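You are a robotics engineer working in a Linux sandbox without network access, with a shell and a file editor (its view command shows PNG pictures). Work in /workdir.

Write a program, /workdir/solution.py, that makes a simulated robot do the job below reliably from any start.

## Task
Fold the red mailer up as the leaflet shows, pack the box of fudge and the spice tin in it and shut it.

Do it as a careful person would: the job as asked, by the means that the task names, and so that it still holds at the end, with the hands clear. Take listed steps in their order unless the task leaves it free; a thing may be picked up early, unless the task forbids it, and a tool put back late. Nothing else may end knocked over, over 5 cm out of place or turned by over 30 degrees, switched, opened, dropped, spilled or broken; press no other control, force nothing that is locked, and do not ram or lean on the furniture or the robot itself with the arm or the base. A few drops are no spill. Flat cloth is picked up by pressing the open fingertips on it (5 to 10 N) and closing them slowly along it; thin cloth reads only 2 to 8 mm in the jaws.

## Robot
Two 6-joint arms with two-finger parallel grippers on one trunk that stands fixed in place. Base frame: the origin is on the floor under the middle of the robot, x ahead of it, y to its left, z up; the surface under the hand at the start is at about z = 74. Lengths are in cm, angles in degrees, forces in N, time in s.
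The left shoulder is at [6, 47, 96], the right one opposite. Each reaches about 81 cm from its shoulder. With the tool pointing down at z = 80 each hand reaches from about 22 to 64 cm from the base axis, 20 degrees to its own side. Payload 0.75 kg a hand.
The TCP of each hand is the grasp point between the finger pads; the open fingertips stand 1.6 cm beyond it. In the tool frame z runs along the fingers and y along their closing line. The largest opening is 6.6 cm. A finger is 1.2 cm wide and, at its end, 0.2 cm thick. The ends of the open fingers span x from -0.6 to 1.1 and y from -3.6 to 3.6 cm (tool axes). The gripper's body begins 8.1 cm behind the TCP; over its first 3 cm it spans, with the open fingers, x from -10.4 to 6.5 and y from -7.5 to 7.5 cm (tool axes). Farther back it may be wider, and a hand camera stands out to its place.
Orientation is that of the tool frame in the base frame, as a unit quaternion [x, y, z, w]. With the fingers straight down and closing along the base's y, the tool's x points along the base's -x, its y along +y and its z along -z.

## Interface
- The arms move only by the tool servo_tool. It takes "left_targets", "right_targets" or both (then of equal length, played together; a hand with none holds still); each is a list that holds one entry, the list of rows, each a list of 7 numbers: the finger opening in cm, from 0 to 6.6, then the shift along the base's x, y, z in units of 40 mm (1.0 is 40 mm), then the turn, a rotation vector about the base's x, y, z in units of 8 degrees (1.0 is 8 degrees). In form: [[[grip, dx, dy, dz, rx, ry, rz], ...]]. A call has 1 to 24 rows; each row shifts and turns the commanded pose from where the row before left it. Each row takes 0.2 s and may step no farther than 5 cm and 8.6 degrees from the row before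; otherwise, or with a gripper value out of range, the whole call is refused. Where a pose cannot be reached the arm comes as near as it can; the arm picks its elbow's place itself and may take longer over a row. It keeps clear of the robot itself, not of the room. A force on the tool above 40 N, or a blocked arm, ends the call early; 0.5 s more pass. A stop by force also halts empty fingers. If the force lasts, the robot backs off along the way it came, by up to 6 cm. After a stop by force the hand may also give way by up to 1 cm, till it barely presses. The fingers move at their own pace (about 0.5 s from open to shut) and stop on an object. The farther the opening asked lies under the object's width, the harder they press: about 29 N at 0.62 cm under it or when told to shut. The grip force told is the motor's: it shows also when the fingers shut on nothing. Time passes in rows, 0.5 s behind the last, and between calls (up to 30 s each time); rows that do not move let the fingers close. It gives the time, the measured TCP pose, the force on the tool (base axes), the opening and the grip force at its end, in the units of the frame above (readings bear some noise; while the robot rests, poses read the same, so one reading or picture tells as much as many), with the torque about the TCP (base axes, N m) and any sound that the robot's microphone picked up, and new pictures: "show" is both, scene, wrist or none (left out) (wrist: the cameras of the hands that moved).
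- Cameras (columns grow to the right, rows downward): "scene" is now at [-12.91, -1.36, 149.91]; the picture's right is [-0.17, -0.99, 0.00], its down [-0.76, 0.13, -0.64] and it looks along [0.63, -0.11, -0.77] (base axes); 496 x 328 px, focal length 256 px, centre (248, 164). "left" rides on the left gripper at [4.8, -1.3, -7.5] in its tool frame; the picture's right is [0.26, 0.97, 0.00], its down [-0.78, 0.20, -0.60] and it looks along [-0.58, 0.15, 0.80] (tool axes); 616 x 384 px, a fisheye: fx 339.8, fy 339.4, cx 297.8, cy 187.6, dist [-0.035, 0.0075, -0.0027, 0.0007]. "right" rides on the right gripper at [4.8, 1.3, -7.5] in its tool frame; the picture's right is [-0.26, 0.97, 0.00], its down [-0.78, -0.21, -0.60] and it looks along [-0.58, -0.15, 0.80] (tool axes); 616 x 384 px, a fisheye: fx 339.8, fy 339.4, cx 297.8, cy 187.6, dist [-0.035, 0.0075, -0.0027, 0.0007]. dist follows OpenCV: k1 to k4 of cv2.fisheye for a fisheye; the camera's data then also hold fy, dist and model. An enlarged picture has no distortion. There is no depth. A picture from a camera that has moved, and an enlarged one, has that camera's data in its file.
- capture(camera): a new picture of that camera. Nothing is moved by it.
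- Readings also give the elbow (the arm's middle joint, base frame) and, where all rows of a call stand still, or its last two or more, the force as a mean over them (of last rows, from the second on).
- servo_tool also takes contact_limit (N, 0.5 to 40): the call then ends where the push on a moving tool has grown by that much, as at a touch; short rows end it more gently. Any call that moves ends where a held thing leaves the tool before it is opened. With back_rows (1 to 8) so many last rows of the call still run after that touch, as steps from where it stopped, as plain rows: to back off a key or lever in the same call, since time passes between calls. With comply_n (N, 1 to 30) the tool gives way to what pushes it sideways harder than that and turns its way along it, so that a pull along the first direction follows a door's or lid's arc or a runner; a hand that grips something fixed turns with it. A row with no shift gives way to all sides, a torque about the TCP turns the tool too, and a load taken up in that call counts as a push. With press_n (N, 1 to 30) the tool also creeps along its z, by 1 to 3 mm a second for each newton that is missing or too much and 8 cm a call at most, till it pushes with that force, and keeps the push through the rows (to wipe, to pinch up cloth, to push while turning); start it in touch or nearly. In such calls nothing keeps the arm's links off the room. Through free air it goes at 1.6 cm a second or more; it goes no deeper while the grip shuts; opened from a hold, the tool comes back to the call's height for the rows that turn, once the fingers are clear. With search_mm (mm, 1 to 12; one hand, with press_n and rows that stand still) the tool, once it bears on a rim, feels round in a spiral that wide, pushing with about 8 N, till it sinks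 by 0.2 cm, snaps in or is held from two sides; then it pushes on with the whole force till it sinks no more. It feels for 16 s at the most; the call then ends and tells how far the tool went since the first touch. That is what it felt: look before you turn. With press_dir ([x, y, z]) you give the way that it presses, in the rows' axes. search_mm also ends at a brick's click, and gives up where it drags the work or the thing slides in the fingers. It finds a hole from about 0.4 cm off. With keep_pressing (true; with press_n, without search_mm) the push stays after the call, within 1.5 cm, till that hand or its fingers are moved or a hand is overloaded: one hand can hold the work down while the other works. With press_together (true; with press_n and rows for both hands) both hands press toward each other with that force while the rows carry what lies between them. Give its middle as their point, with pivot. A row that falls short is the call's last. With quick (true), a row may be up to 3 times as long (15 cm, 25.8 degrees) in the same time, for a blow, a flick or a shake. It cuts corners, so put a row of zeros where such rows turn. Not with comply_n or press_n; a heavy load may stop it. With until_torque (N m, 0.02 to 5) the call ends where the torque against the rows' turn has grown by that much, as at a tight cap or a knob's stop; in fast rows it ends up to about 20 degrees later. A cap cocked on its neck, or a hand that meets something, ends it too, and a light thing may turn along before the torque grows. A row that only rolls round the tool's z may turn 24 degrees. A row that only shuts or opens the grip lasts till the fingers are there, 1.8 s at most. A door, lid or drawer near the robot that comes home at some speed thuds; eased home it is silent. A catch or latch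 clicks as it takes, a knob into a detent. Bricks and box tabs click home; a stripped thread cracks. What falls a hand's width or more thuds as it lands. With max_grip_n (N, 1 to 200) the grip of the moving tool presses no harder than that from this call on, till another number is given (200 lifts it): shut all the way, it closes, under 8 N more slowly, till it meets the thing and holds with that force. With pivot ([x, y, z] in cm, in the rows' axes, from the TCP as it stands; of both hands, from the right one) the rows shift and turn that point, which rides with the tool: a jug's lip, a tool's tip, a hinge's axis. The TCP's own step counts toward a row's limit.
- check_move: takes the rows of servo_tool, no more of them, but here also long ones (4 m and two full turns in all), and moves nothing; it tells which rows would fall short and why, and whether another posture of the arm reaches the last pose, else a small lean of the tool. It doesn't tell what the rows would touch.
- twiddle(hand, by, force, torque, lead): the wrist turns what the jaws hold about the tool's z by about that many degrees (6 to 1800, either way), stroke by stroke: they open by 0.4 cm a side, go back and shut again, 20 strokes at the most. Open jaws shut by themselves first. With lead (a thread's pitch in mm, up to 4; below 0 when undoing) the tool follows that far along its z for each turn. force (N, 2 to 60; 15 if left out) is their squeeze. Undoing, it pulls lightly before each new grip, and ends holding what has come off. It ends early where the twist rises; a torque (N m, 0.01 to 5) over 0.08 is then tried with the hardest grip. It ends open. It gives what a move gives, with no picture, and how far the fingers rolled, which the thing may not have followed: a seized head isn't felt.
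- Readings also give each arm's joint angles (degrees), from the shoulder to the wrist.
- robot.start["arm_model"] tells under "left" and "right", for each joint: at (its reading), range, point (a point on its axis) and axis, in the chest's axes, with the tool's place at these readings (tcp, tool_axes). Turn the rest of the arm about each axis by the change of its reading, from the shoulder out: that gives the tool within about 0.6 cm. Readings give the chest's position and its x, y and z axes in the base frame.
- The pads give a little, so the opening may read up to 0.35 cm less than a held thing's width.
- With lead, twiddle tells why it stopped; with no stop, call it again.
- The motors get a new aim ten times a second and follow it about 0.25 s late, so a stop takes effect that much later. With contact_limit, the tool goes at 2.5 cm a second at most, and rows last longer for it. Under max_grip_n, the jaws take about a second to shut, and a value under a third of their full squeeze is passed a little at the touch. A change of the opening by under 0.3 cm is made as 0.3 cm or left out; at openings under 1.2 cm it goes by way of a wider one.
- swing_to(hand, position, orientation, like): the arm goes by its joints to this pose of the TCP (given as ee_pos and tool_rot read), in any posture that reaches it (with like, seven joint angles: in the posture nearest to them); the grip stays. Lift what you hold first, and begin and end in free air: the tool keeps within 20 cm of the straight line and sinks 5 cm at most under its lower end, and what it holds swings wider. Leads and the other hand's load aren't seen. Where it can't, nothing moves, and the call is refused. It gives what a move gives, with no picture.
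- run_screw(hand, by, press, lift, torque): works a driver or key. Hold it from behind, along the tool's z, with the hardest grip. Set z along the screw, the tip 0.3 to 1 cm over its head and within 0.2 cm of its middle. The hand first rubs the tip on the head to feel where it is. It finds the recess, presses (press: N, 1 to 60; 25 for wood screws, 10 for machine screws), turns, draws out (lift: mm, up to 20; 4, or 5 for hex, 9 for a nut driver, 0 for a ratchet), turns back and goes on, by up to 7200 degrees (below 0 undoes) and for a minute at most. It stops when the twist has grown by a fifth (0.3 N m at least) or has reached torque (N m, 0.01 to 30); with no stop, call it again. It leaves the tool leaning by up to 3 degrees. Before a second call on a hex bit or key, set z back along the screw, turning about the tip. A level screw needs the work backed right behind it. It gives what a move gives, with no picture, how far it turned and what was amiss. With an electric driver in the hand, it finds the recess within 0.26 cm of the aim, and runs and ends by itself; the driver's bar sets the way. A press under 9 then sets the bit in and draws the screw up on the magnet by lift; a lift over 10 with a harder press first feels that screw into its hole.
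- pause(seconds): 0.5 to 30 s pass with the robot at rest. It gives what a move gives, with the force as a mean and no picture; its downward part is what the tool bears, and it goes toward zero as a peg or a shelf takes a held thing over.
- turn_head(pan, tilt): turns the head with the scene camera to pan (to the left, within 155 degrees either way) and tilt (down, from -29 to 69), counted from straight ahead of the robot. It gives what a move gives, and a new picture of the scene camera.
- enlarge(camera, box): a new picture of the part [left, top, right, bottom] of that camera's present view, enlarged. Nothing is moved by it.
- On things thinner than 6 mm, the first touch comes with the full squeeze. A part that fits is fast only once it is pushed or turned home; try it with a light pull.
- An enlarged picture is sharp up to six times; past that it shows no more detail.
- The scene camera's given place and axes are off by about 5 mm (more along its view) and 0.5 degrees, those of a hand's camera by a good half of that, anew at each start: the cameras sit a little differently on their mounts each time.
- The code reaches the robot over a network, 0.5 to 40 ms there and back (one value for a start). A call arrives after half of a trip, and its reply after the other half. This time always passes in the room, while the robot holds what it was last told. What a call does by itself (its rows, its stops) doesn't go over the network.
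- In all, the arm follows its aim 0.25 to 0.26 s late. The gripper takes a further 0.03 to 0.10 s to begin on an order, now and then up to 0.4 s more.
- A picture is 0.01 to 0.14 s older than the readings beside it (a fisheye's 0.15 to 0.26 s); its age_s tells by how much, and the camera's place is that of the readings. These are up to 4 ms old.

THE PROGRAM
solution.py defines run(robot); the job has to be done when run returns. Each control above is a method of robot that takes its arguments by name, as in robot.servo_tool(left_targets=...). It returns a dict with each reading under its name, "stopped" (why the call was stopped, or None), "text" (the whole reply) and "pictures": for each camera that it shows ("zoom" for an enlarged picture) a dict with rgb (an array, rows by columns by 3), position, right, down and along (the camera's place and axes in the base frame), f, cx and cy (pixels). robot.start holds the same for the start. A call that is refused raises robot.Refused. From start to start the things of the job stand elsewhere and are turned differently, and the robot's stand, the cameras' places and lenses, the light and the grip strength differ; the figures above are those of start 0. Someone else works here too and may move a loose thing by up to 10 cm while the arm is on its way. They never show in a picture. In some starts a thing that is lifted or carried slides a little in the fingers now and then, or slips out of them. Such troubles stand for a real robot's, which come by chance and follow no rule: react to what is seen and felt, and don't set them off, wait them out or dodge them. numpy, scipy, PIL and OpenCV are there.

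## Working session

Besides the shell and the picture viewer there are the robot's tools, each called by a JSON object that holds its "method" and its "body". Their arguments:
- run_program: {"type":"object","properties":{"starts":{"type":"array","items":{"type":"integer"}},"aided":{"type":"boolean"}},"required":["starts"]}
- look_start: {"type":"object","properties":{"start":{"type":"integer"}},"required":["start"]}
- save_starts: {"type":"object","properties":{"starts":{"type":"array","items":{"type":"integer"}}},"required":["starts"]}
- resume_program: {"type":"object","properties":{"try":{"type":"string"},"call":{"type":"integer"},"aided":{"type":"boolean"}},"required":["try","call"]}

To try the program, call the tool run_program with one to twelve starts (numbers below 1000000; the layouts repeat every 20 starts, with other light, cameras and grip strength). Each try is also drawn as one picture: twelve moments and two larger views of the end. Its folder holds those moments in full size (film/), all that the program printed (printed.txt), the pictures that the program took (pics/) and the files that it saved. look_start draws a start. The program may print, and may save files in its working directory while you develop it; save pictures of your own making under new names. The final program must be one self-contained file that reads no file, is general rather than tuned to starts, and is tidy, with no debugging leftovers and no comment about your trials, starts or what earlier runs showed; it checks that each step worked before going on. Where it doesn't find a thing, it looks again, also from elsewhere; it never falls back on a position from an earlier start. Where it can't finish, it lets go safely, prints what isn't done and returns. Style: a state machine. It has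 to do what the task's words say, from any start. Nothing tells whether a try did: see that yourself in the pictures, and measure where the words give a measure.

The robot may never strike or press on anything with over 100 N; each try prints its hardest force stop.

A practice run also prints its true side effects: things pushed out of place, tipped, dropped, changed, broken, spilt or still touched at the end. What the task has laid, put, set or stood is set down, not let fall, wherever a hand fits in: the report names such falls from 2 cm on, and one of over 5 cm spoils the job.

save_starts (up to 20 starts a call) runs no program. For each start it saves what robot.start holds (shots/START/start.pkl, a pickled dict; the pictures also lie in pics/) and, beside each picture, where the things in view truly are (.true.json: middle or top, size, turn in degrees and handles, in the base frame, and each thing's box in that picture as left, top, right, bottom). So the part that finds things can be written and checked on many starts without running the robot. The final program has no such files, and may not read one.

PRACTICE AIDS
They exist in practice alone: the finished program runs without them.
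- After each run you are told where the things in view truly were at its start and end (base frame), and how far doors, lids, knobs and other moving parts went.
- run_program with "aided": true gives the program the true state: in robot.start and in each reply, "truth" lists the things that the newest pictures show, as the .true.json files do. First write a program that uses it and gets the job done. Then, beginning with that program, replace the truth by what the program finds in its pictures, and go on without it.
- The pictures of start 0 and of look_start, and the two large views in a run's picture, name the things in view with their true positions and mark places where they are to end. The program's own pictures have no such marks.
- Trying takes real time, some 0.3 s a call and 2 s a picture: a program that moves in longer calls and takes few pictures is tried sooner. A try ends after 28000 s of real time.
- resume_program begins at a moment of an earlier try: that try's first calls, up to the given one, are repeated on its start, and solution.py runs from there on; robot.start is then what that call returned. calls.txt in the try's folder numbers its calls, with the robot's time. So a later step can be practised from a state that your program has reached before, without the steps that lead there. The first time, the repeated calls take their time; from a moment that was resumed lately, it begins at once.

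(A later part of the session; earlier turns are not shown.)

```bash
cd /workdir; cat src/f_poses.py src/g_plan.py
```

```text
# --------------------------------------------------------------------------
# Hand poses on the mailer m; level vectors and spots are in its own axes
# --------------------------------------------------------------------------
HAND_OF = {"L": "left", "R": "right"}
OTHER = {"left": "right", "right": "left", "L": "R", "R": "L"}

Fold = namedtuple("Fold", "name hinge out length camera lean opening force")
FRONT_WALL = Fold("front", (3.5, -5.4), (0, -1), 6.5, (-1, 0), (8, -9), OPEN, 12.5)
FRONT_EDGE = FRONT_WALL._replace(lean=(1, -11))
BACK_EARS = {side: Fold("back ear " + side, (s * 8.48, 7.2), (s, 0), 4.97, (0, -1), (13 * s, 0), 3.2, 8) for side, s in SIDES.items()}
SIDE_WALLS = {side: Fold("inner " + side, (s * 15.33, -0.5), (s, 0), 6.95, (0, 1), (9 * s, -3), 4.6, 10) for side, s in SIDES.items()}

Pin = namedtuple("Pin", "hand spot lean roll")
FRONT_PINS = Pin("left", (2.5, 3.3), (-20, 20), 270), Pin("left", (-4.0, 3.3), (-20, 20), 270)
EAR_PINS = {"R": Pin("left", (-4.0, 2.0), (-18, 0), 345), "L": Pin("right", (4.0, 2.0), (18, 0), 195)}

FRONT_CREASE, EAR_CREASE, FRONT_REST, BACK_HALFWAY, FLAP_ANGLE = 149.0, 162.0, 86.0, 37.0, 114.0
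WIDE = 5.9
FIRST_PINCHES = {"L": ((1.8, 3.2), 18), "R": ((1.8, 3.2), 5)}
SECOND_PINCH = (3.2, 3.1), 30

SWEEP = ((4.0, -2.8, 1.5), (4.0, -0.8, 2.0), (3.9, 0.8, 3.6), (3.2, 2.2, 5.0), (1.8, 3.3, 5.0), (0.2, 3.6, 5.0),
         (-1.4, 3.1, 5.0), (-2.4, 2.2, 3.6), (-2.9, 1.2, 2.0), (-2.9, 0.3, SHUT))
EAR_SWEEP = ((4.0, -2.1, SHUT), (4.0, -0.4, 1.2), (3.9, 0.8, 2.2), (3.2, 2.2, 3.6), (1.8, 3.3, 4.7), (0.2, 3.6, 5.0),
             (-1.4, 3.1, 4.5), (-2.4, 2.2, 3.5), (-2.9, 1.2, 2.0), (-2.9, 0.3, SHUT))
LEAVING = (*SWEEP[8:3:-1], (7.0, 3.0, 5.0))
FLAP_SWEEP = ((4.8, -2.8, 1.5), (4.8, -0.8, 2.0), (4.8, 1.4, 4.0), (4.5, 3.3, 6.0), (3.4, 4.7, OPEN), (1.8, 5.1, OPEN), (0.0, 4.8, 6.2))
FLAP_SPOT, TUCKED = 0.5, 67

PAD = TIP - [0.0, 0.0, 0.65]
PITCH = 13.0
PACKED = {FUDGE: (-3.3, 0.45, 9.0), TIN: (3.5, 0.4, -9.0)}


def toward_shoulder(hand, point):
    return unit((SHOULDER[hand] - point) * [1, 1, 0])


def frame(m, lean, closing, camera):
    return hand_frame(*(m.axes @ [*vector, 0.0] for vector in (lean, closing, camera)))


def carried(pose, m, place):
    """A pose that rides with the mailer from m to another place."""
    turn = place.axes @ m.axes.T
    return place.at(0, 0) + turn @ (pose[0] - m.at(0, 0)), turn @ pose[1], pose[2]


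def pinning(m, pin):
    """Shut fingertips on the base."""
    return tips_at(m.at(*pin.spot, CARD), frame(m, pin.lean, (-sind(pin.roll), cosd(pin.roll)), (cosd(pin.roll), sind(pin.roll))))


def finger_at(m, fold, angle, gap=0.0, depth=0.0):
    """The outer finger bears on a panel that stands at an angle.

    The fingertip reaches past the panel's edge by depth; gap keeps the pad away from the panel.
    """
    out, R = m.axes @ [*fold.out, 0.0], frame(m, fold.lean, fold.out, fold.camera)
    along, face = out * cosd(angle) + UP * sind(angle), out * sind(angle) - UP * cosd(angle)
    point = m.at(*fold.hinge, CARD / 2) + fold.length * along + CARD / 2 * face
    if angle < 90 - np.dot(fold.lean, fold.out):
        point = point + depth * R[:, 2] + gap * out
    else:
        point = point - depth * along + gap * face
    return tips_at(point, R, fold.opening, out)


def edge_angle(m, fold):
    """How steeply the line from a crease to the free edge beyond it rises."""
    R, t = m.panel_poses()[fold.name]
    edge = R @ [*(np.array(fold.hinge) + fold.length * np.array(fold.out)), 0.0] + t - m.at(*fold.hinge, CARD / 2)
    return np.degrees(np.arctan2(edge[2], edge @ m.axes @ [*fold.out, 0.0]))


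def sweep_round(crease, out, ahead, R, steps):
    """One finger sweeps a panel round its crease, from `out` through `ahead`, and pinches it flat."""
    return [tips_at(crease + a * out + b * ahead, R, opening, ahead) for a, b, opening in steps]


def ear_sweep(m, side, steps=EAR_SWEEP):
    """The sweep of a front ear, which ends pinched to the standing wall."""
    s, (U, V, _) = SIDES[side], m.axes.T
    up, inward = UP * sind(FRONT_REST) - V * cosd(FRONT_REST), V * sind(FRONT_REST) + UP * cosd(FRONT_REST)
    R = from_rotvec((90 - FRONT_REST) * U) @ frame(m, (s * 13, 0), (0, 1), (-s, 0))
    return sweep_round(m.at(s * 8.48, -5.4, CARD / 2) + 3.0 * up, s * U, inward, R, steps)


def front_pinch(m, side):
    """Open astride the front wall, nearly shut, and shut on it."""
    return ear_sweep(m, side, ((-2.9, 1.8, 3.3), (-2.9, 0.75, 1.5), (-2.9, 0.0, SHUT)))


def back_ear_pinch(m, side, spot, lean):
    """A spot of a back ear between the fingertips; spot counts up the wall and away from it."""
    along, height = rot_z(m.angles["back"])[:2, :2] @ spot
    return tips_at(m.at(SIDES[side] * 8.48, 5.4 + along, CARD / 2 + height), frame(m, (0, lean), (1, 0), (0, -SIDES[side])))


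def round_back_crease(m, pose, angle):
    hinge, turn = m.at(0, 5.4, CARD / 2), from_rotvec(angle * m.axes[:, 0])
    return hinge + turn @ (pose[0] - hinge), turn @ pose[1], pose[2]


def astride(m, side, height, opening, inward=0.0):
    """A finger on each side of the line where a side's ears stand."""
    return tips_at(m.at(SIDES[side] * (8.48 - inward), 1.5, height), frame(m, (0, -18), (1, 0), (0, 1)), opening)


def side_frame(m, side, lean, back=-9.0):
    return frame(m, (SIDES[side] * lean, back), (1, 0), (0, 1))


def side_point(m, side, outer, top, inner, reach, gap=0.0):
    """A point on the outside of a side's inner wall, `reach` from its crease."""
    total = outer + top + inner
    links = ((6.5, outer), (0.69, outer + top), (reach, total), (CARD / 2 + gap, total - 90))
    out, height = sum(length * np.array([cosd(angle), sind(angle)]) for length, angle in links)
    return m.at(SIDES[side] * (8.83 + out), -0.5, CARD / 2 + height)


def side_push(m, side, outer, top, inner, depth, gap=0.0, opening=4.6):
    """The outer finger bears on a side's edge, or on its face once that is steep enough."""
    lean, out = np.interp(outer, [0, 60], [9, 16]), SIDES[side] * m.axes[:, 0]
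    R = side_frame(m, side, lean, np.interp(outer, [0, 50], [-3, -9]))
    if outer + top + inner < 90 - lean:
        point = side_point(m, side, outer, top, inner, 6.26) + depth * R[:, 2] + gap * out
    else:
        point = side_point(m, side, outer, top, inner, 6.26 - depth, gap)
    return tips_at(point, R, opening, out)


def side_roll(m, side, outer, top, inner, reach, lean, opening=None, gap=0.0):
    """The inner finger bears on the inner wall; the other one stays on the outer wall unless an opening is given."""
    point, out = side_point(m, side, outer, top, inner, reach, gap), SIDES[side] * m.axes[:, 0]
    opening = opening or (m.at(SIDES[side] * 9.1, 0) - point) @ out / cosd(lean)
    return tips_at(point, side_frame(m, side, lean), opening, -out)


def side_foot(m, side, opening):
    """Astride a rolled side, the outer pad at its foot."""
    return tips_at(m.at(SIDES[side] * 9.05, -0.5, 0.75), side_frame(m, side, np.interp(opening, [1.8, 4.2], [2, 5])), opening, SIDES[side] * m.axes[:, 0])


def wall_pinch(m, side, height, opening):
    """Astride a finished side wall."""
    return tips_at(m.at(SIDES[side] * 8.48, -0.5, height), side_frame(m, side, 0), opening)


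def wall_top(m):
    """The fingertips on top of the right wall, clear of the lid's way."""
    return tips_at(m.at(8.65, -1.5, 6.8), frame(m, (25, 0), (1, 0), (0, 1)), 0.6)


def wing_sweep(m, side, steps):
    """The sweep of a wing, with the fingers coming nearly level from its side."""
    s, (R, t) = SIDES[side], m.panel_poses()["lid"]
    out, up, ahead = s * R[:, 0], R[:, 1], R[:, 2]
    tool = tool_frame(-out * sind(72) - up * cosd(72), ahead)
    return sweep_round(R @ [s * 7.75, 18.2, 0] + t, out, ahead, tool if tool[2, 0] < 0 else tool @ rot_z(180), steps)


def lid_frame(m, lean):
    """Tool axes for the left hand over the lid; lean is toward the back."""
    return from_rotvec(-lean * m.axes[:, 0]) @ frame(m, (-18, 0), (0, 1), (1, 0))


def flap_sweep(m):
    """A pose beside the flap, then the sweep."""
    R, t = m.panel_poses()["lid"]
    sweep = sweep_round(R @ [FLAP_SPOT, 22.38, 0] + t, R[:, 1], R[:, 2], lid_frame(m, 0), FLAP_SWEEP)
    return [moved(sweep[0], -9 * R[:, 0]), *sweep]


def wedge(m, lid, flap=FLAP_ANGLE):
    """One fingertip on the folded flap and the other on the back of the lid."""
    poses = m.changed(angles={"lid": lid, "flap": flap}).panel_poses()
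    front, ridge = (R @ [FLAP_SPOT, v, -CARD / 2] + t for (R, t), v in ((poses["flap"], 25.9), (poses["lid"], 22.38)))
    R, normal = lid_frame(m, -min(16.0, lid / 3)), poses["lid"][0][:, 2]
    return tips_at(front, R, min(OPEN, abs((ridge - front) @ normal / (R[:, 1] @ normal))), -m.axes[:, 1])


def on_lid(m, lid, reach, lean, opening=OPEN):
    """The open hand with its rear fingertip on the lid."""
    R, t = m.changed(angles={"lid": lid}).panel_poses()["lid"]
    return tips_at(R @ [FLAP_SPOT, 11.9 + reach, -CARD / 2] + t, lid_frame(m, lean), opening, m.axes[:, 1])


def lid_front(m):
    return tips_at(m.at(0, -3.6, 6.8), lid_frame(m, 5))


def grasp_at(item, pitch, opening=OPEN):
    """The pads beside an item's middle; the fisheye is on its +x side and the hand leans the other way."""
    R = hand_frame(-pitch * item.R[:, 0], item.R[:, 1], item.R[:, 0])
    return item.p - R @ PAD, R, opening


def packed(m, goods, back=0.0):
    """An item just over its place in the box, tilted so that the hand leans away from the near wall."""
    u, v, tilt = PACKED[goods]
    return Item(goods, m.at(u, v - back, CARD + goods.height / 2 + 0.4), m.axes @ rot_y(tilt) @ rot_z(90))


# --------------------------------------------------------------------------
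# Choosing where on the table each stage of the job is done
# --------------------------------------------------------------------------
Stage = namedtuple("Stage", "poses angles card supports")
EASY = 2.0
ORIGIN = Mailer(0.0, 0.0, 0.0)


def card_points(m):
    return m.edges(m.at(0, 0, 50))[0][::4]


def build_stages():
    """For each stage, with the mailer at the origin: key poses, the creases at its start, the card's extent, spots that bear a load."""
    flat = ORIGIN
    front = flat.changed(angles={"front": FRONT_REST})
    eared = front.changed(angles={name: 100.0 for name in PANELS if "ear" in name})
    half, walled = eared.changed(angles={"back": BACK_HALFWAY}), eared.changed(angles={"back": 90.0})
    box = flat.changed(angles={name: 90.0 for name in PANELS if name.split()[0] in ("front", "back", "outer", "top", "inner")})

    def stage(shapes, folds=(), left=(), right=()):
        spots = [np.add(fold.hinge, (fold.length + 0.5) * np.array(fold.out)) for fold in folds] + [(-7, -4), (7, -4), (-7, 4), (7, 4)]
        return Stage([("left", pose) for pose in left] + [("right", pose) for pose in right], shapes[0].angles,
                     np.concatenate([card_points(m) for m in shapes]), np.array([flat.at(*spot) for spot in spots]))

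    def lifted(pose, by=8.0):
        return [pose, moved(pose, by * UP)]

    def prying(fold):
        return [moved(finger_at(flat, fold, 0, 1.6), 0.3 * UP), moved(finger_at(flat, fold, 0, 0.8), 9 * UP)]

    def creasing(fold, angle):
        return prying(fold) + [finger_at(flat, fold, a, 0, 1.3) for a in (angle, 130, 110, 80)] + [moved(finger_at(flat, fold, 85, 1.2, 1.3), 5 * UP)]

    def sweeping(side):
        return lifted(ear_sweep(flat, side)[0], 6) + ear_sweep(flat, side)[2::2]

    def holding(side):
        return lifted(front_pinch(flat, side)[0], 6)

    def halfway(side):
        return lifted(round_back_crease(flat, back_ear_pinch(flat, side, *FIRST_PINCHES[side]), BACK_HALFWAY + 1), 6)

    def back_ear(side):
        return (creasing(BACK_EARS[side], EAR_CREASE) + lifted(pinning(flat, EAR_PINS[OTHER[side]]))
                + lifted(back_ear_pinch(flat, side, *FIRST_PINCHES[side]), 7) + halfway(side)[:1])

    def siding(side):
        pushes = ((30, 10, 38, 1.6), (60, 10, 33, 2.2), (90, 7, 22, 5.1, 0, WIDE), (92, 60, 34, 5.1, 0, WIDE), (92, 102, 34, 5.1, 0, WIDE))
        return prying(SIDE_WALLS[side]) + [side_push(flat, side, *push) for push in pushes] + lifted(side_foot(flat, side, 4.2), 10)

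    def winging(side):
        return wing_sweep(box, side, ((8.5, 2.5, 5.0), (8.0, -2.8, 1.5), *SWEEP[::2]))

    second = back_ear_pinch(half, "L", *SECOND_PINCH)
    packing = [moved(grasp_at(packed(box, goods, back), PITCH, goods.width + 0.7), height * UP)
               for goods in PACKED for height, back in ((0, 0), (7.3, 2))]
    return {
        "front wall": stage([flat, front], [FRONT_WALL], [pose for pin in FRONT_PINS for pose in lifted(pinning(flat, pin))],
                            prying(FRONT_EDGE) + creasing(FRONT_WALL, FRONT_CREASE) + holding("R")),
        "left front ear": stage([front], left=sweeping("L") + holding("L"), right=holding("R")),
        "right front ear": stage([front], left=holding("L"), right=sweeping("R")),
        "back ears": stage([eared, half], BACK_EARS.values(), back_ear("L") + holding("L"), back_ear("R")),
        "left side": stage([half, walled], [SIDE_WALLS["L"]],
                           halfway("L") + lifted(second, 5) + lifted(round_back_crease(flat, second, 56), 10) + siding("L"),
                           halfway("R") + lifted(astride(flat, "R", CARD, 3.0, 0.4), 10)),
        "right side": stage([walled.changed(angles={"outer L": 90.0})], [SIDE_WALLS["R"]], lifted(wall_pinch(flat, "L", 0.8, 3.0)), siding("R")),
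        "pack left": stage([box], left=packing),
        "pack right": stage([box], right=packing),
        "lid": stage([box], left=winging("L") + flap_sweep(box) + [wedge(box, 48), wedge(box, TUCKED), on_lid(box, 88, 6.8, 6), lid_front(box)],
                     right=winging("R") + [wall_top(box)]),
    }


STAGES = build_stages()
PLACES = [(x, y, yaw) for x in np.arange(27.0, 42.0, 0.5) for y in np.arange(-4.0, 17.0, 2) for yaw in np.arange(-110.0, -34.0, 5)]


def laid(points, place):
    """Points given for the mailer at the origin, for the mailer at a place."""
    return points @ place.axes.T + [place.x, place.y, 0.0]


def apart(a, b):
    """A rough length of the way from one place of the mailer to another."""
    return np.hypot(a.x - b.x, a.y - b.y) + 0.2 * abs(wrap(a.yaw - b.yaw))


class Plan:
    """A place of the mailer for each stage, and ways between places."""

    def __init__(self, rig, room):
        self.rig, self.room, self.places = rig, room, {}
        last = Mailer(32.0, 6.0, -70.0)
        for name in STAGES:
            last = self.places[name] = self.best_place(name, last)

    def card_gap(self, points):
        """How far the card keeps from the things on the table and from the robot; what lies flat passes below its platform."""
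        return min(self.room.gap(points), (points[:, 0] - PLATFORM_EDGE + 6.0 * (points[:, 2] < TABLE + 1)).min())

    def ease(self, name, place, enough=-np.inf):
        """The least of a stage's margins at a place, roughly in cm; the search ends once it is below `enough`."""
        stage = STAGES[name]
        ease = min(EASY, self.card_gap(laid(stage.card, place)) + 0.3, 0.5 - self.room.past_edge(laid(stage.supports, place)).max())
        for hand, pose in stage.poses:
            if ease < enough:
                break
            pose = carried(pose, ORIGIN, place)
            q = self.rig[hand].joints(*pose[:2])
            if q is None:
                return -9.0
            ease = min(ease, joint_margin(q) / 4, platform_gap((*forward(hand, q), pose[2])) - 0.6, self.room.gap(hand_cloud(pose)))
        return ease

    def best_place(self, name, near):
        best, score = near, self.ease(name, near)
        for place in sorted((Mailer(*place) for place in PLACES), key=lambda place: apart(place, near)):
            cost = 0.2 + 0.05 * apart(place, near)
            if EASY - cost < score:
                break
            value = self.ease(name, place, score + cost) - cost
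            if value > score:
                best, score = place, value
        return best

    def suits(self, name, m):
        """Whether a stage can be done where the mailer lies."""
        return self.ease(name, m) > min(1.2, self.ease(name, self.places[name]) - 0.5)

    def way(self, m, goal, holds=()):
        """Places on a way, bowed round what stands on the table, that the (hand, pose) in holds can follow."""
        change, card = np.array([goal.x - m.x, goal.y - m.y, wrap(goal.yaw - m.yaw)]), card_points(Mailer(0, 0, 0, m.angles))
        count = int(np.ceil(max(np.hypot(*change[:2]) / 0.7, abs(change[2]) / 2.0, 2)))

        def bowed(bow):
            return [m.changed(f * change + 4 * f * (1 - f) * np.array(bow)) for f in np.linspace(0, 1, count + 1)]

        def cost(bow):
            places = bowed(bow)[1:-1:1 + count // 12]
            crowding = np.mean([max(0.0, 1.5 - self.card_gap(laid(card, place))) ** 2 for place in places])
            stuck = sum(not self.rig[hand].can_reach([carried(pose, m, place) for place in places], 1.0) for hand, pose in holds)
            return crowding + 100 * stuck + 0.01 * np.linalg.norm(bow)

        return bowed(min(((x, y, f * change[2]) for x in (0, -1.5, -3, -6) for y in (0, -4, 4) for f in (0, -0.25, 0.25)), key=cost))

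    def swept(self, m):
        """The map cells that the card or the fingers will pass low over."""
        outlines = []
        for name, stage in STAGES.items():
            goal = self.places[name]
            shapes = [corners for place in self.way(Mailer(m.x, m.y, m.yaw, stage.angles), goal) for corners in place.corners()]
            shapes += [cloud[cloud[:, 2] < TABLE + 3.0] for _, pose in stage.poses for cloud in [hand_cloud(carried(pose, ORIGIN, goal))]]
            outlines += [cv2.convexHull(points[:, :2].astype("f4"))[:, 0] for points in shapes if (points[:, 2] < TABLE + 3.0).any()]
            m = goal
        return footprint(outlines)
```

```bash
cd /workdir; cat src/i_fold.py src/b_arms.py
```

```text
# --------------------------------------------------------------------------
# Folding the walls
# --------------------------------------------------------------------------
class Folding(Moves):
    """Moves on the walls and their ears."""

    def edge_height(self, fold):
        return fold.length * sind(max(0.0, min(edge_angle(self.mailer, fold), 90.0)))

    def lift_edge(self, hand, fold, last, force):
        """Press a pad against a panel's edge and rise with it to an angle; says whether the edge came along."""
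        m, arm, clear = self.mailer, self.rig[hand], self.edge_height(fold)
        first, inward = np.degrees(np.arcsin(clear / fold.length)), -m.axes @ [*fold.out, 0.0]
        contact = finger_at(m, fold, first, 0.0, min(1.2, clear - 0.3))
        self.rig.line(hand, moved(contact, 0.5 * UP - 0.9 * inward), moved(contact, 0.1 * UP - 0.7 * inward), step=0.5, free=True)
        if clear < 0.9:
            self.rig.press(hand, 3.0, -UP, rows=9)
        level = arm.pose[0][2]

        def drawn_in(height):
            return fold.length * cosd(first) - np.sqrt(fold.length**2 - min(clear + height, 0.95 * fold.length) ** 2)

        shift = ((contact[0] - arm.pose[0]) @ inward + force / 8) * inward
        for _ in range(25):
            if not self.rig.nudge(hand, shift):
                break
            risen, felt = arm.pose[0][2] - level, -arm.force @ inward
            print(f"      risen {risen:.2f} ahead {(arm.pose[0] - contact[0]) @ inward - drawn_in(risen):.2f} F {f1(arm.force,0)}")  # dev
            if (arm.pose[0] - contact[0]) @ inward > drawn_in(risen) + 1.5 + min(1.2, clear):
                break
            if clear + risen > fold.length * sind(last) - 0.2:
                self.note("lifted")
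                return True
            step = (0.5 if risen < 1.5 else 0.8) * (felt > 0.8 * force - 1)
            follow = drawn_in(risen + step) - drawn_in(risen)
            shift = step * UP + (follow + np.clip((force - felt) / 12, -0.3, 0.5)) * inward
        self.note("slipped")
        return False

    def let_edge_go(self, hand, fold):
        arm, out = self.rig[hand], self.mailer.axes @ [*fold.out, 0.0]
        self.rig.line(hand, moved(arm.pose, ((finger_at(self.mailer, fold, 0, 1.6)[0] - arm.pose[0]) @ out) * out), step=0.8, free=True)

    @contextmanager
    def below(self, hand, fold):
        """After a trouble, a hand below a panel slides out sideways, so that it does not lift the mailer as it rises."""
        try:
            yield
        except Trouble:
            self.let_edge_go(hand, fold)
            raise

    def pry(self, hand, fold):
        """Bend a flat panel up just enough for a pad to get below its edge."""
        for attempt in range(7):
            if self.rig[hand].tips[2] > TABLE + 6:
                self.come_down({hand: finger_at(self.mailer, fold, 0.0, 0.8)}, above=1.5)
            elif attempt:
                self.rig.line(hand, moved(finger_at(self.mailer, fold, 0.0, 1.0), 1.5 * UP), step=1.5, free=True)
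            self.look(hand, loose={fold.name: 8} if self.mailer.angles[fold.name] else {})
            if self.edge_height(fold) > 0.9:
                return
            lifted = self.lift_edge(hand, fold, 40, fold.force)
            self.let_edge_go(hand, fold)
            self.expect({fold.name: 15.0 if lifted else 5.0})
            if lifted:
                return
        raise Trouble(f"could not lift the edge of the panel '{fold.name}'")

    def get_under(self, hand, fold, angle):
        """Raise a pried panel on a pad."""
        for _ in range(4):
            ready = finger_at(self.mailer, fold, edge_angle(self.mailer, fold), 1.0)
            self.rig.line(hand, moved(ready, 0.5 * UP), step=1.5, free=True)
            self.look(hand, loose={fold.name: 8})
            pried = self.edge_height(fold) > 0.9
            lifted = self.lift_edge(hand, fold, angle, 4.5 if pried else fold.force)
            if lifted and pried:
                return
            self.let_edge_go(hand, fold)
            self.expect({fold.name: max(self.mailer.angles[fold.name], 18.0 if lifted else 5.0)})
        raise Trouble(f"could not get under the panel '{fold.name}'")

    def crease(self, hand, fold, angle, seconds):
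        """Fold a pried panel well over, hold it there so that the crease sets, and let it come back."""
        self.get_under(hand, fold, 48)
        m, rest = self.mailer, 0.6 * (angle - 13)
        depth = min(1.3, fold.length * sind(55) - (self.rig[hand].pose[0] - finger_at(m, fold, 0)[0])[2])
        back = [(a, 0.0) for a in np.arange(angle - 10, rest, -14)] + [(rest, 0.6), (rest, 1.2)]
        with self.below(hand, fold):
            self.rig.follow({hand: [finger_at(m, fold, a, 0.0, np.interp(a, [55, 80], [max(0.6, depth), 1.3]))
                                    for a in (*range(57, int(angle) - 3, 6), angle)]}, settle=2)
            self.rig.call("pause", seconds=seconds)
            self.note("creased")
            self.rig.follow({hand: [finger_at(m, fold, a, gap, 1.3) for a, gap in back]}, free=True)
        self.rise(hand)
        self.expect({fold.name: rest + 4})

    def pinch_front_wall(self, side):
        hand, (ready, *pinch) = HAND_OF[side], front_pinch(self.mailer, side)
        self.come_down({hand: ready}, above=0.0)
        self.rig.line(hand, *pinch, step=0.5, settle=4, max_grip_n=200)
        self.note("wall pinched")
        self.check_pinch(hand, "the front wall", 1)
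        self.expect({"front": FRONT_REST})

    def fold_front_ear(self, side):
        """Sweep a front ear round with one finger, pinch it to the wall for a moment and let it come back upright."""
        hand, sweep = HAND_OF[side], ear_sweep(self.mailer, side)
        self.come_down({hand: sweep[0]}, above=0.0)
        self.rig.follow({hand: through(sweep[:-1], 0.7)})
        self.rig.line(hand, sweep[-1], step=0.5, settle=1, max_grip_n=200)
        self.note("ear pinched")
        self.check_pinch(hand, "the front ear", 2)
        self.rig.line(hand, *sweep[-2:3:-1], step=1.0, free=True)
        self.rise(hand)
        self.expect({"front ear " + side: 94.0})
        self.note("ear left")

    def release_front_wall(self, side):
        hand = HAND_OF[side]
        self.rig.line(hand, *front_pinch(self.mailer, side)[1::-1], step=0.7, free=True)
        self.rise(hand)

    def pinch_back_ears(self, pinches):
        """pinches: for each side, the spot and the hand's lean."""
        poses = {HAND_OF[side]: back_ear_pinch(self.mailer, side, *pinch) for side, pinch in pinches.items()}
        self.come_down({hand: moved(pose, -0.6 * MIRROR[hand] * self.mailer.axes[:, 0], 3.2) for hand, pose in poses.items()}, above=0.0, height=84.0)
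        self.rig.follow({hand: through([self.rig[hand].target, pose], 0.2) for hand, pose in poses.items()}, settle=3, max_grip_n=200)
        self.note("ears pinched")
        for side in pinches:
            self.check_pinch(HAND_OF[side], "the back ear", 1)
            self.expect({"back ear " + side: 90.0})

    def turn_back_wall(self, hands, goal, within, limit):
        """Turn the back wall up by pinched ears until it is seen at an angle; the table keeps the base from turning along."""
        m, turned = self.mailer, 0.0
        poses = {hand: self.rig[hand].target for hand in hands}
        for _ in range(4):
            lack = goal - self.mailer.angles["back"]
            if abs(lack) < within:
                return
            step = min(lack, limit - turned)
            angles = turned + np.linspace(0, step, 2 + int(abs(step) / 3))[1:]
            self.rig.follow({hand: [round_back_crease(m, pose, angle) for angle in angles] for hand, pose in poses.items()}, settle=1)
            turned += step
            self.expect({"back": goal - 1})
            self.note("back wall")
            self.look(loose={"back": 6})
        if abs(goal - self.mailer.angles["back"]) > 3 * within:
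            raise Trouble("could not raise the back wall")

    def clamp_ears(self):
        """From astride them, clamp the right ears: that holds the mailer and its back wall."""
        m, arm = self.mailer, self.rig["right"]
        self.push_down("right", 3)
        self.rig.line("right", moved(arm.pose, 0.8 * UP), astride(m, "R", 1.2, 1.2), astride(m, "R", 0.8, 1.2), step=0.4, free=True)
        self.clamp("right")
        self.check_pinch("right", "the ears", 1)
        self.expect({"back ear R": 90.0, "front ear R": 90.0})

    def raise_side(self, side):
        """Bend a side up against the ears and fold the strip at its top over, so that both creases set."""
        hand, fold = HAND_OF[side], SIDE_WALLS[side]
        self.pry(hand, fold)
        self.get_under(hand, fold, 40)
        m = self.mailer
        steps = ((78, 7, 26, 1.5), (68, 4, 19, 1.5), (66, 4, 18, 3.3), (66, 4, 18, 5.1), (78, 5, 19, 5.1), (90, 7, 22, 5.1))
        back = ((88, 88, 24, 0), (82, 76, 20, 0), (76, 66, 18, 0), (70, 58, 16, 0), (62, 52, 15, 0), (54, 50, 14, 0), (48, 48, 13, 0.8))
        with self.below(hand, fold):
            self.rig.follow({hand: [side_push(m, side, a, 10, 35, np.interp(a, [3, 45], [1.0, 1.5])) for a in np.arange(3, 88, 3)]})
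            self.note("upright")
            self.rig.line(hand, *[side_push(m, side, *step, 0.0, WIDE) for step in steps], step=0.5)
            self.note("raised")
            self.rig.follow({hand: [side_push(m, side, 92, top, 34, 5.1, -0.15, WIDE) for top in np.arange(12, 103, 5)]})
            self.rig.call("pause", seconds=5)
            self.note("top folded")
            self.rig.follow({hand: [side_push(m, side, *angles, 5.1, gap, WIDE) for *angles, gap in back]}, free=True)
        self.rise(hand, height=90.0)
        self.expect({"outer " + side: 88.0, "top " + side: 45.0, "inner " + side: 18.0, "front ear " + side: 93.0, "back ear " + side: 93.0})
        self.note("side raised")

    def roll_side(self, side):
        """Push a creased side upright and roll its inner wall over the ears."""
        m, hand = self.mailer, HAND_OF[side]
        self.come_down({hand: side_roll(m, side, 50, 50, 15, 3.0, 18, OPEN, 2.5)}, above=0.0, height=88.0)
        self.rig.line(hand, *[side_roll(m, side, *angles, 3.0, 18, OPEN, 0.3) for angles in ((50, 50, 15), (65, 54, 18), (78, 58, 21), (91, 62, 23))], step=0.5)
        steps = ((70, 25, 3.0, 18), (86, 32, 3.3, 16), (93, 41, 4.0, 12), (95, 50, 5.2, 6))
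        self.rig.line(hand, *[side_roll(m, side, 91, *step) for step in steps], side_foot(m, side, 4.2), step=0.4)
        self.note("down")
        self.touch(hand)
        for opening in (2.6, 1.8, 1.2):
            self.rig.line(hand, side_foot(m, side, opening), step=0.1)
        self.note("rolled")

    def seat_wall(self, side, heard):
        """Drag a rolled inner wall down between the pads till its tabs click; heard counts the clicks before the roll."""
        hand = HAND_OF[side]
        rig, arm = self.rig, self.rig[hand]
        for squeeze, height in ((9, 2.4), (12, 2.8), (16, 3.4), (7, 3.4), (12, 3.8), (16, 4.2), (16, 4.2)):
            if rig.clicks > heard:
                break
            loose = arm.width + 0.5
            rig.line(hand, moved(arm.pose, 0, loose), moved(arm.pose, (TABLE + height - arm.tips[2]) * UP, loose), step=0.4)
            rig.follow({hand: [moved(arm.target, 0, SHUT)]}, settle=6, max_grip_n=squeeze)
            self.note("squeezed")
            rig.line(hand, moved(arm.target, (height - 0.4) * (0.2 * toward_shoulder(hand, arm.tips) - UP)), step=0.3)
            self.note("dragged")
        if rig.clicks == heard:
            raise Trouble(f"the tabs of the {hand} wall did not click")
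        self.expect({f"{name} {side}": 90.0 for name in ("outer", "top", "inner", "front ear", "back ear")} | {"front": 89.0, "back": 89.0})

# --------------------------------------------------------------------------
# Moving the soft arms precisely
# --------------------------------------------------------------------------
STICTION = np.array([0.15, 0.96, 0.40, 0.22, 0.27, 0.21])
CREEP = np.array([0.1, 0.04, 0.14, 0.25, 0.4, 0.5])
ROW_SHIFT, ROW_TURN = 4.9, 8.4
BODY_MARGIN = 1.0


def sag(hand, q):
    """How far gravity draws each joint from its aim."""
    _, R, axes, points = arm_chain(hand, q)
    lever = np.cross(-UP, axes)
    upper, fore, tool = lever @ (points[2] - points[1]) / 30, lever @ (points[3] - points[2]) / 30, lever @ R[:, 2]
    return np.array([0, 0.67 * upper[1] + 0.98 * fore[1], 0.35 * fore[2], 0.43 * tool[3], 0.47 * tool[4], 0])


class Arm:
    """One arm: what it was told, where it is, and what its readings are off by."""

    def __init__(self, hand, reading):
        self.hand = hand
        self.zero, self.base, self.tool, self.mount = np.zeros(6), np.zeros(3), np.zeros(3), np.zeros(6)
        self.lag = np.zeros(6)
        self.sent = (np.array(reading[hand + "_ee_pos"]), Rotation.from_quat(reading[hand + "_tool_rot"]).as_matrix())
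        self.time = reading["t"]
        self.read(reading)
        self.grip = min(OPEN, self.width)
        self.goal = self.q.copy()
        self.learn()

    def read(self, reading):
        self.read_pose = (np.array(reading[self.hand + "_ee_pos"]),
                          Rotation.from_quat(reading[self.hand + "_tool_rot"]).as_matrix())
        q = inverse(self.hand, *self.read_pose)
        self.q = np.delete(reading[self.hand + "_joint angles"], 2) if q is None else q
        self.force = np.array(reading[self.hand + "_wrist_force"])
        self.width = reading[self.hand + "_grip_width"]

    def place(self, q):
        """Where the tool truly is when the joints read q."""
        p, R = forward(self.hand, q + self.zero)
        return p + self.base + R @ self.tool, R

    def joints(self, p, R):
        """What the joints read when the tool truly is at a pose, or None."""
        q = inverse(self.hand, p - self.base - R @ self.tool, R)
        return None if q is None else q - self.zero

    def camera(self, picture, q):
        """A picture of this hand's camera, with the camera's true place."""
        local, (p, R) = shifted(in_axes(picture, *forward(self.hand, q)), self.mount), self.place(q)
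        return in_axes(local, -R.T @ p, R.T)

    @property
    def pose(self):
        return *self.place(self.q), self.grip

    @property
    def tips(self):
        p, R, _ = self.pose
        return p + R @ TIP

    @property
    def target(self):
        """Where the tool was last meant to go."""
        return *self.place(self.goal), self.grip

    def learn(self):
        """With the hand in free air: note the offset between commands and the motors' aim."""
        p, R = forward(self.hand, self.q - self.lag - sag(self.hand, self.q))
        self.offset = (p - self.sent[0], self.sent[1].T @ R)

    def halt(self, grip):
        """After a stop, the motors aim at where the arm stands."""
        self.goal, self.grip = self.q.copy(), grip
        self.lag = np.clip(-sag(self.hand, self.q), -STICTION, STICTION)
        self.learn()

    def rest(self, until):
        """Standing joints creep toward their aim."""
        eased = self.lag * np.exp(-CREEP * max(0.0, until - self.time))
        self.goal = self.goal + eased - self.lag
        self.lag, self.time = eased, until

    def solve(self, p, R):
        q = self.joints(p, R)
        if joint_margin(q) < -2:
            raise Trouble(f"the {self.hand} hand cannot reach {np.round(p, 1)}")
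        return q

    def can_reach(self, poses, margin=2.0):
        """Whether the joints and the robot's own body let the hand get to all these poses."""
        for p, R, opening in poses:
            q = self.joints(p, R)
            if joint_margin(q) < margin or platform_gap((*forward(self.hand, q), opening)) < BODY_MARGIN:
                return False
        return True

    def joint_way(self, pose, start=None, step=4.0, turn=7.0):
        """Poses on the way there by the joints."""
        a, b = self.goal if start is None else self.solve(*start[:2]), self.solve(*pose[:2])
        probe = [self.place(a + (b - a) * k / 8) for k in range(9)]
        n = 8 * max(max(np.linalg.norm(y[0] - x[0]) / step, np.linalg.norm(to_rotvec(y[1] @ x[1].T)) / turn)
                    for x, y in zip(probe, probe[1:]))
        n = max(1, int(np.ceil(max(n, np.abs(b - a).max() / 12))))
        return [(*self.place(a + (b - a) * k / n), pose[2]) for k in range(1, n + 1)]

    def aims(self, poses):
        """Commanded poses that lead the joints by their friction; the first only takes up the slack."""
        joints = [self.solve(*pose[:2]) for pose in poses]
        out = []
        for k, q in enumerate(joints):
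            step = q - self.goal
            self.lag = np.where(np.abs(step) > 0.02, -np.sign(step) * STICTION, self.lag)
            for aim in ([self.goal, q] if k == 0 else [q]):
                p, R = forward(self.hand, aim - self.lag - sag(self.hand, aim))
                out.append((p - self.offset[0], R @ self.offset[1].T))
            self.goal = q
        return out


class Rig:
    """Both arms and the cameras."""

    def __init__(self, robot):
        self.robot = robot
        self.reply, self.time = robot.start, robot.start["t"]
        self.arms = {hand: Arm(hand, robot.start) for hand in HANDS}
        self.clicks, self.pushes = 0, {}

    def __getitem__(self, hand):
        return self.arms[hand]

    def call(self, tool, **arguments):
        self.reply = getattr(self.robot, tool)(**arguments)
        self.pushes = {hand: push for hand, push in self.pushes.items() if hand + "_targets" not in arguments}
        self.clicks += sum(line.count("click") for line in self.reply["text"].split("\n") if line.startswith("heard"))
        if "left_ee_pos" in self.reply:
            self.time = self.reply["t"]
            for arm in self.arms.values():
                arm.read(self.reply)
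        return self.reply

    def hindrance(self, ways):
        """Why the hands cannot follow some ways, or None."""
        for hand, way in ways.items():
            if min(joint_margin(self[hand].joints(*pose[:2])) for pose in way) < -2:
                return f"a way is out of the {hand} hand's reach"
        limit = min(-0.2, hands_gap(self["left"].pose, self["right"].pose) - 0.2)
        for k in range(max(map(len, ways.values()))):
            if hands_gap(*[ways[hand][min(k, len(ways[hand]) - 1)] if hand in ways else self[hand].pose for hand in HANDS]) < limit:
                return "the hands would meet"
        return None

    def follow(self, ways, free=False, settle=0, carrying=False, **options):
        """Lead the hands through lists of true poses (p, R, opening), one pose a row.

        free says that the hands end in free air. Returns why the motion was stopped, or None.
        """
        count = max(map(len, ways.values()))
        ways = {hand: list(way) + [way[-1]] * (count - len(way) + settle) for hand, way in ways.items()}
        if self.hindrance(ways):
            raise Trouble(self.hindrance(ways))
        aims, grips, rows, steps = {}, {}, {hand: [] for hand in ways}, []
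        for hand, way in ways.items():
            self[hand].rest(self.time)
            aims[hand], grips[hand] = self[hand].aims(way), [self[hand].grip] + [pose[2] for pose in way]
        for k in range(count + settle + 1):
            parts = max(steps_between(self[h].sent, aims[h][k], ROW_SHIFT, ROW_TURN) for h in ways)
            steps += [k] * parts
            for hand in ways:
                arm, (p, R) = self[hand], aims[hand][k]
                row = [grips[hand][k], *((p - arm.sent[0]) / 4 / parts), *(to_rotvec(R @ arm.sent[1].T) / 8 / parts)]
                rows[hand] += [[float(x) for x in row]] * parts
                arm.sent, arm.grip = (p, R), grips[hand][k]
        size, show = int(np.ceil(len(steps) / np.ceil(len(steps) / 24))), options.pop("show", None)
        for first in range(0, len(steps), size):
            batch = {hand + "_targets": [rows[hand][first:first + size]] for hand in ways}
            if show and first + size >= len(steps):
                batch["show"] = show
            reply = self.call("servo_tool", **batch, **options)
            stopped = reply["stopped"] or ("a move fell short" if "out of reach" in reply["text"] else None)
            if stopped:
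                row = re.search(r"row (\d+)", stopped)
                done = steps[min(first + (int(row[1]) - 1 if row else 0), len(steps) - 1)]
                for hand in ways:
                    self[hand].halt(grips[hand][done])
                if "held thing" in stopped and not carrying:
                    done = min(max(1, done - 1), count + settle - 1)
                    return self.follow({hand: way[done:] for hand, way in ways.items()}, free, **options) if done else None
                if "contact_limit" not in options:
                    raise Trouble(stopped)
                break
        for hand in ways:
            arm = self[hand]
            arm.time = self.time
            if free or options.get("press_n"):
                arm.goal = arm.q.copy()
                arm.learn()
        return self.reply["stopped"]

    def line(self, hand, *poses, step=1.0, turn=6.0, **options):
        """Straight lines from pose to pose."""
        return self.follow({hand: through([self[hand].target, *poses], step, turn)}, **options)

    def insist(self, hand, pose, lead):
        """Lead a loaded hand farther until it truly is at a pose; returns by how much its command then leads."""
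        for _ in range(3):
            lag = pose[0] - self[hand].pose[0]
            if np.linalg.norm(lag) < 0.15 or np.linalg.norm(lead) > 1.2:
                break
            lead = lead + 0.8 * lag
            self.follow({hand: [moved(pose, lead)]}, settle=1)
        return lead

    def travel(self, goals, **options):
        """Through free air by the joints."""
        return self.follow({hand: self[hand].joint_way(pose) for hand, pose in goals.items()}, free=True, **options)

    def press(self, hand, force, direction=-UP, rows=6, **options):
        """Creep along a direction until the hand pushes with this force."""
        arm = self[hand]
        self.call("servo_tool", **{hand + "_targets": [[[float(arm.grip)] + [0.0] * 6] * rows]},
                  press_n=force, press_dir=[float(x) for x in direction], **options)
        arm.goal, arm.time = arm.q.copy(), self.time
        arm.learn()
        if options.get("keep_pressing"):
            self.pushes[hand] = force, direction
        return self.reply["stopped"]

    def renew_pushes(self):
        """An overload of one hand also ends the other hand's lasting push."""
        for hand, (force, direction) in self.pushes.items():
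            self.press(hand, 0.6 * force, direction)
            self.press(hand, force, direction, keep_pressing=True)

    def nudge(self, hand, shift):
        """Move a hand's command by a small step, whatever holds the hand back; says whether that went without an overload."""
        arm = self[hand]
        rows = [[float(x) for x in (arm.grip, *(shift / 8), 0, 0, 0)]] * 2
        stopped = self.call("servo_tool", **{hand + "_targets": [rows]})["stopped"]
        arm.sent, arm.goal, arm.time = (arm.sent[0] + shift, arm.sent[1]), arm.q.copy(), self.time
        if stopped:
            arm.halt(arm.grip)
            self.renew_pushes()
        return not stopped
```

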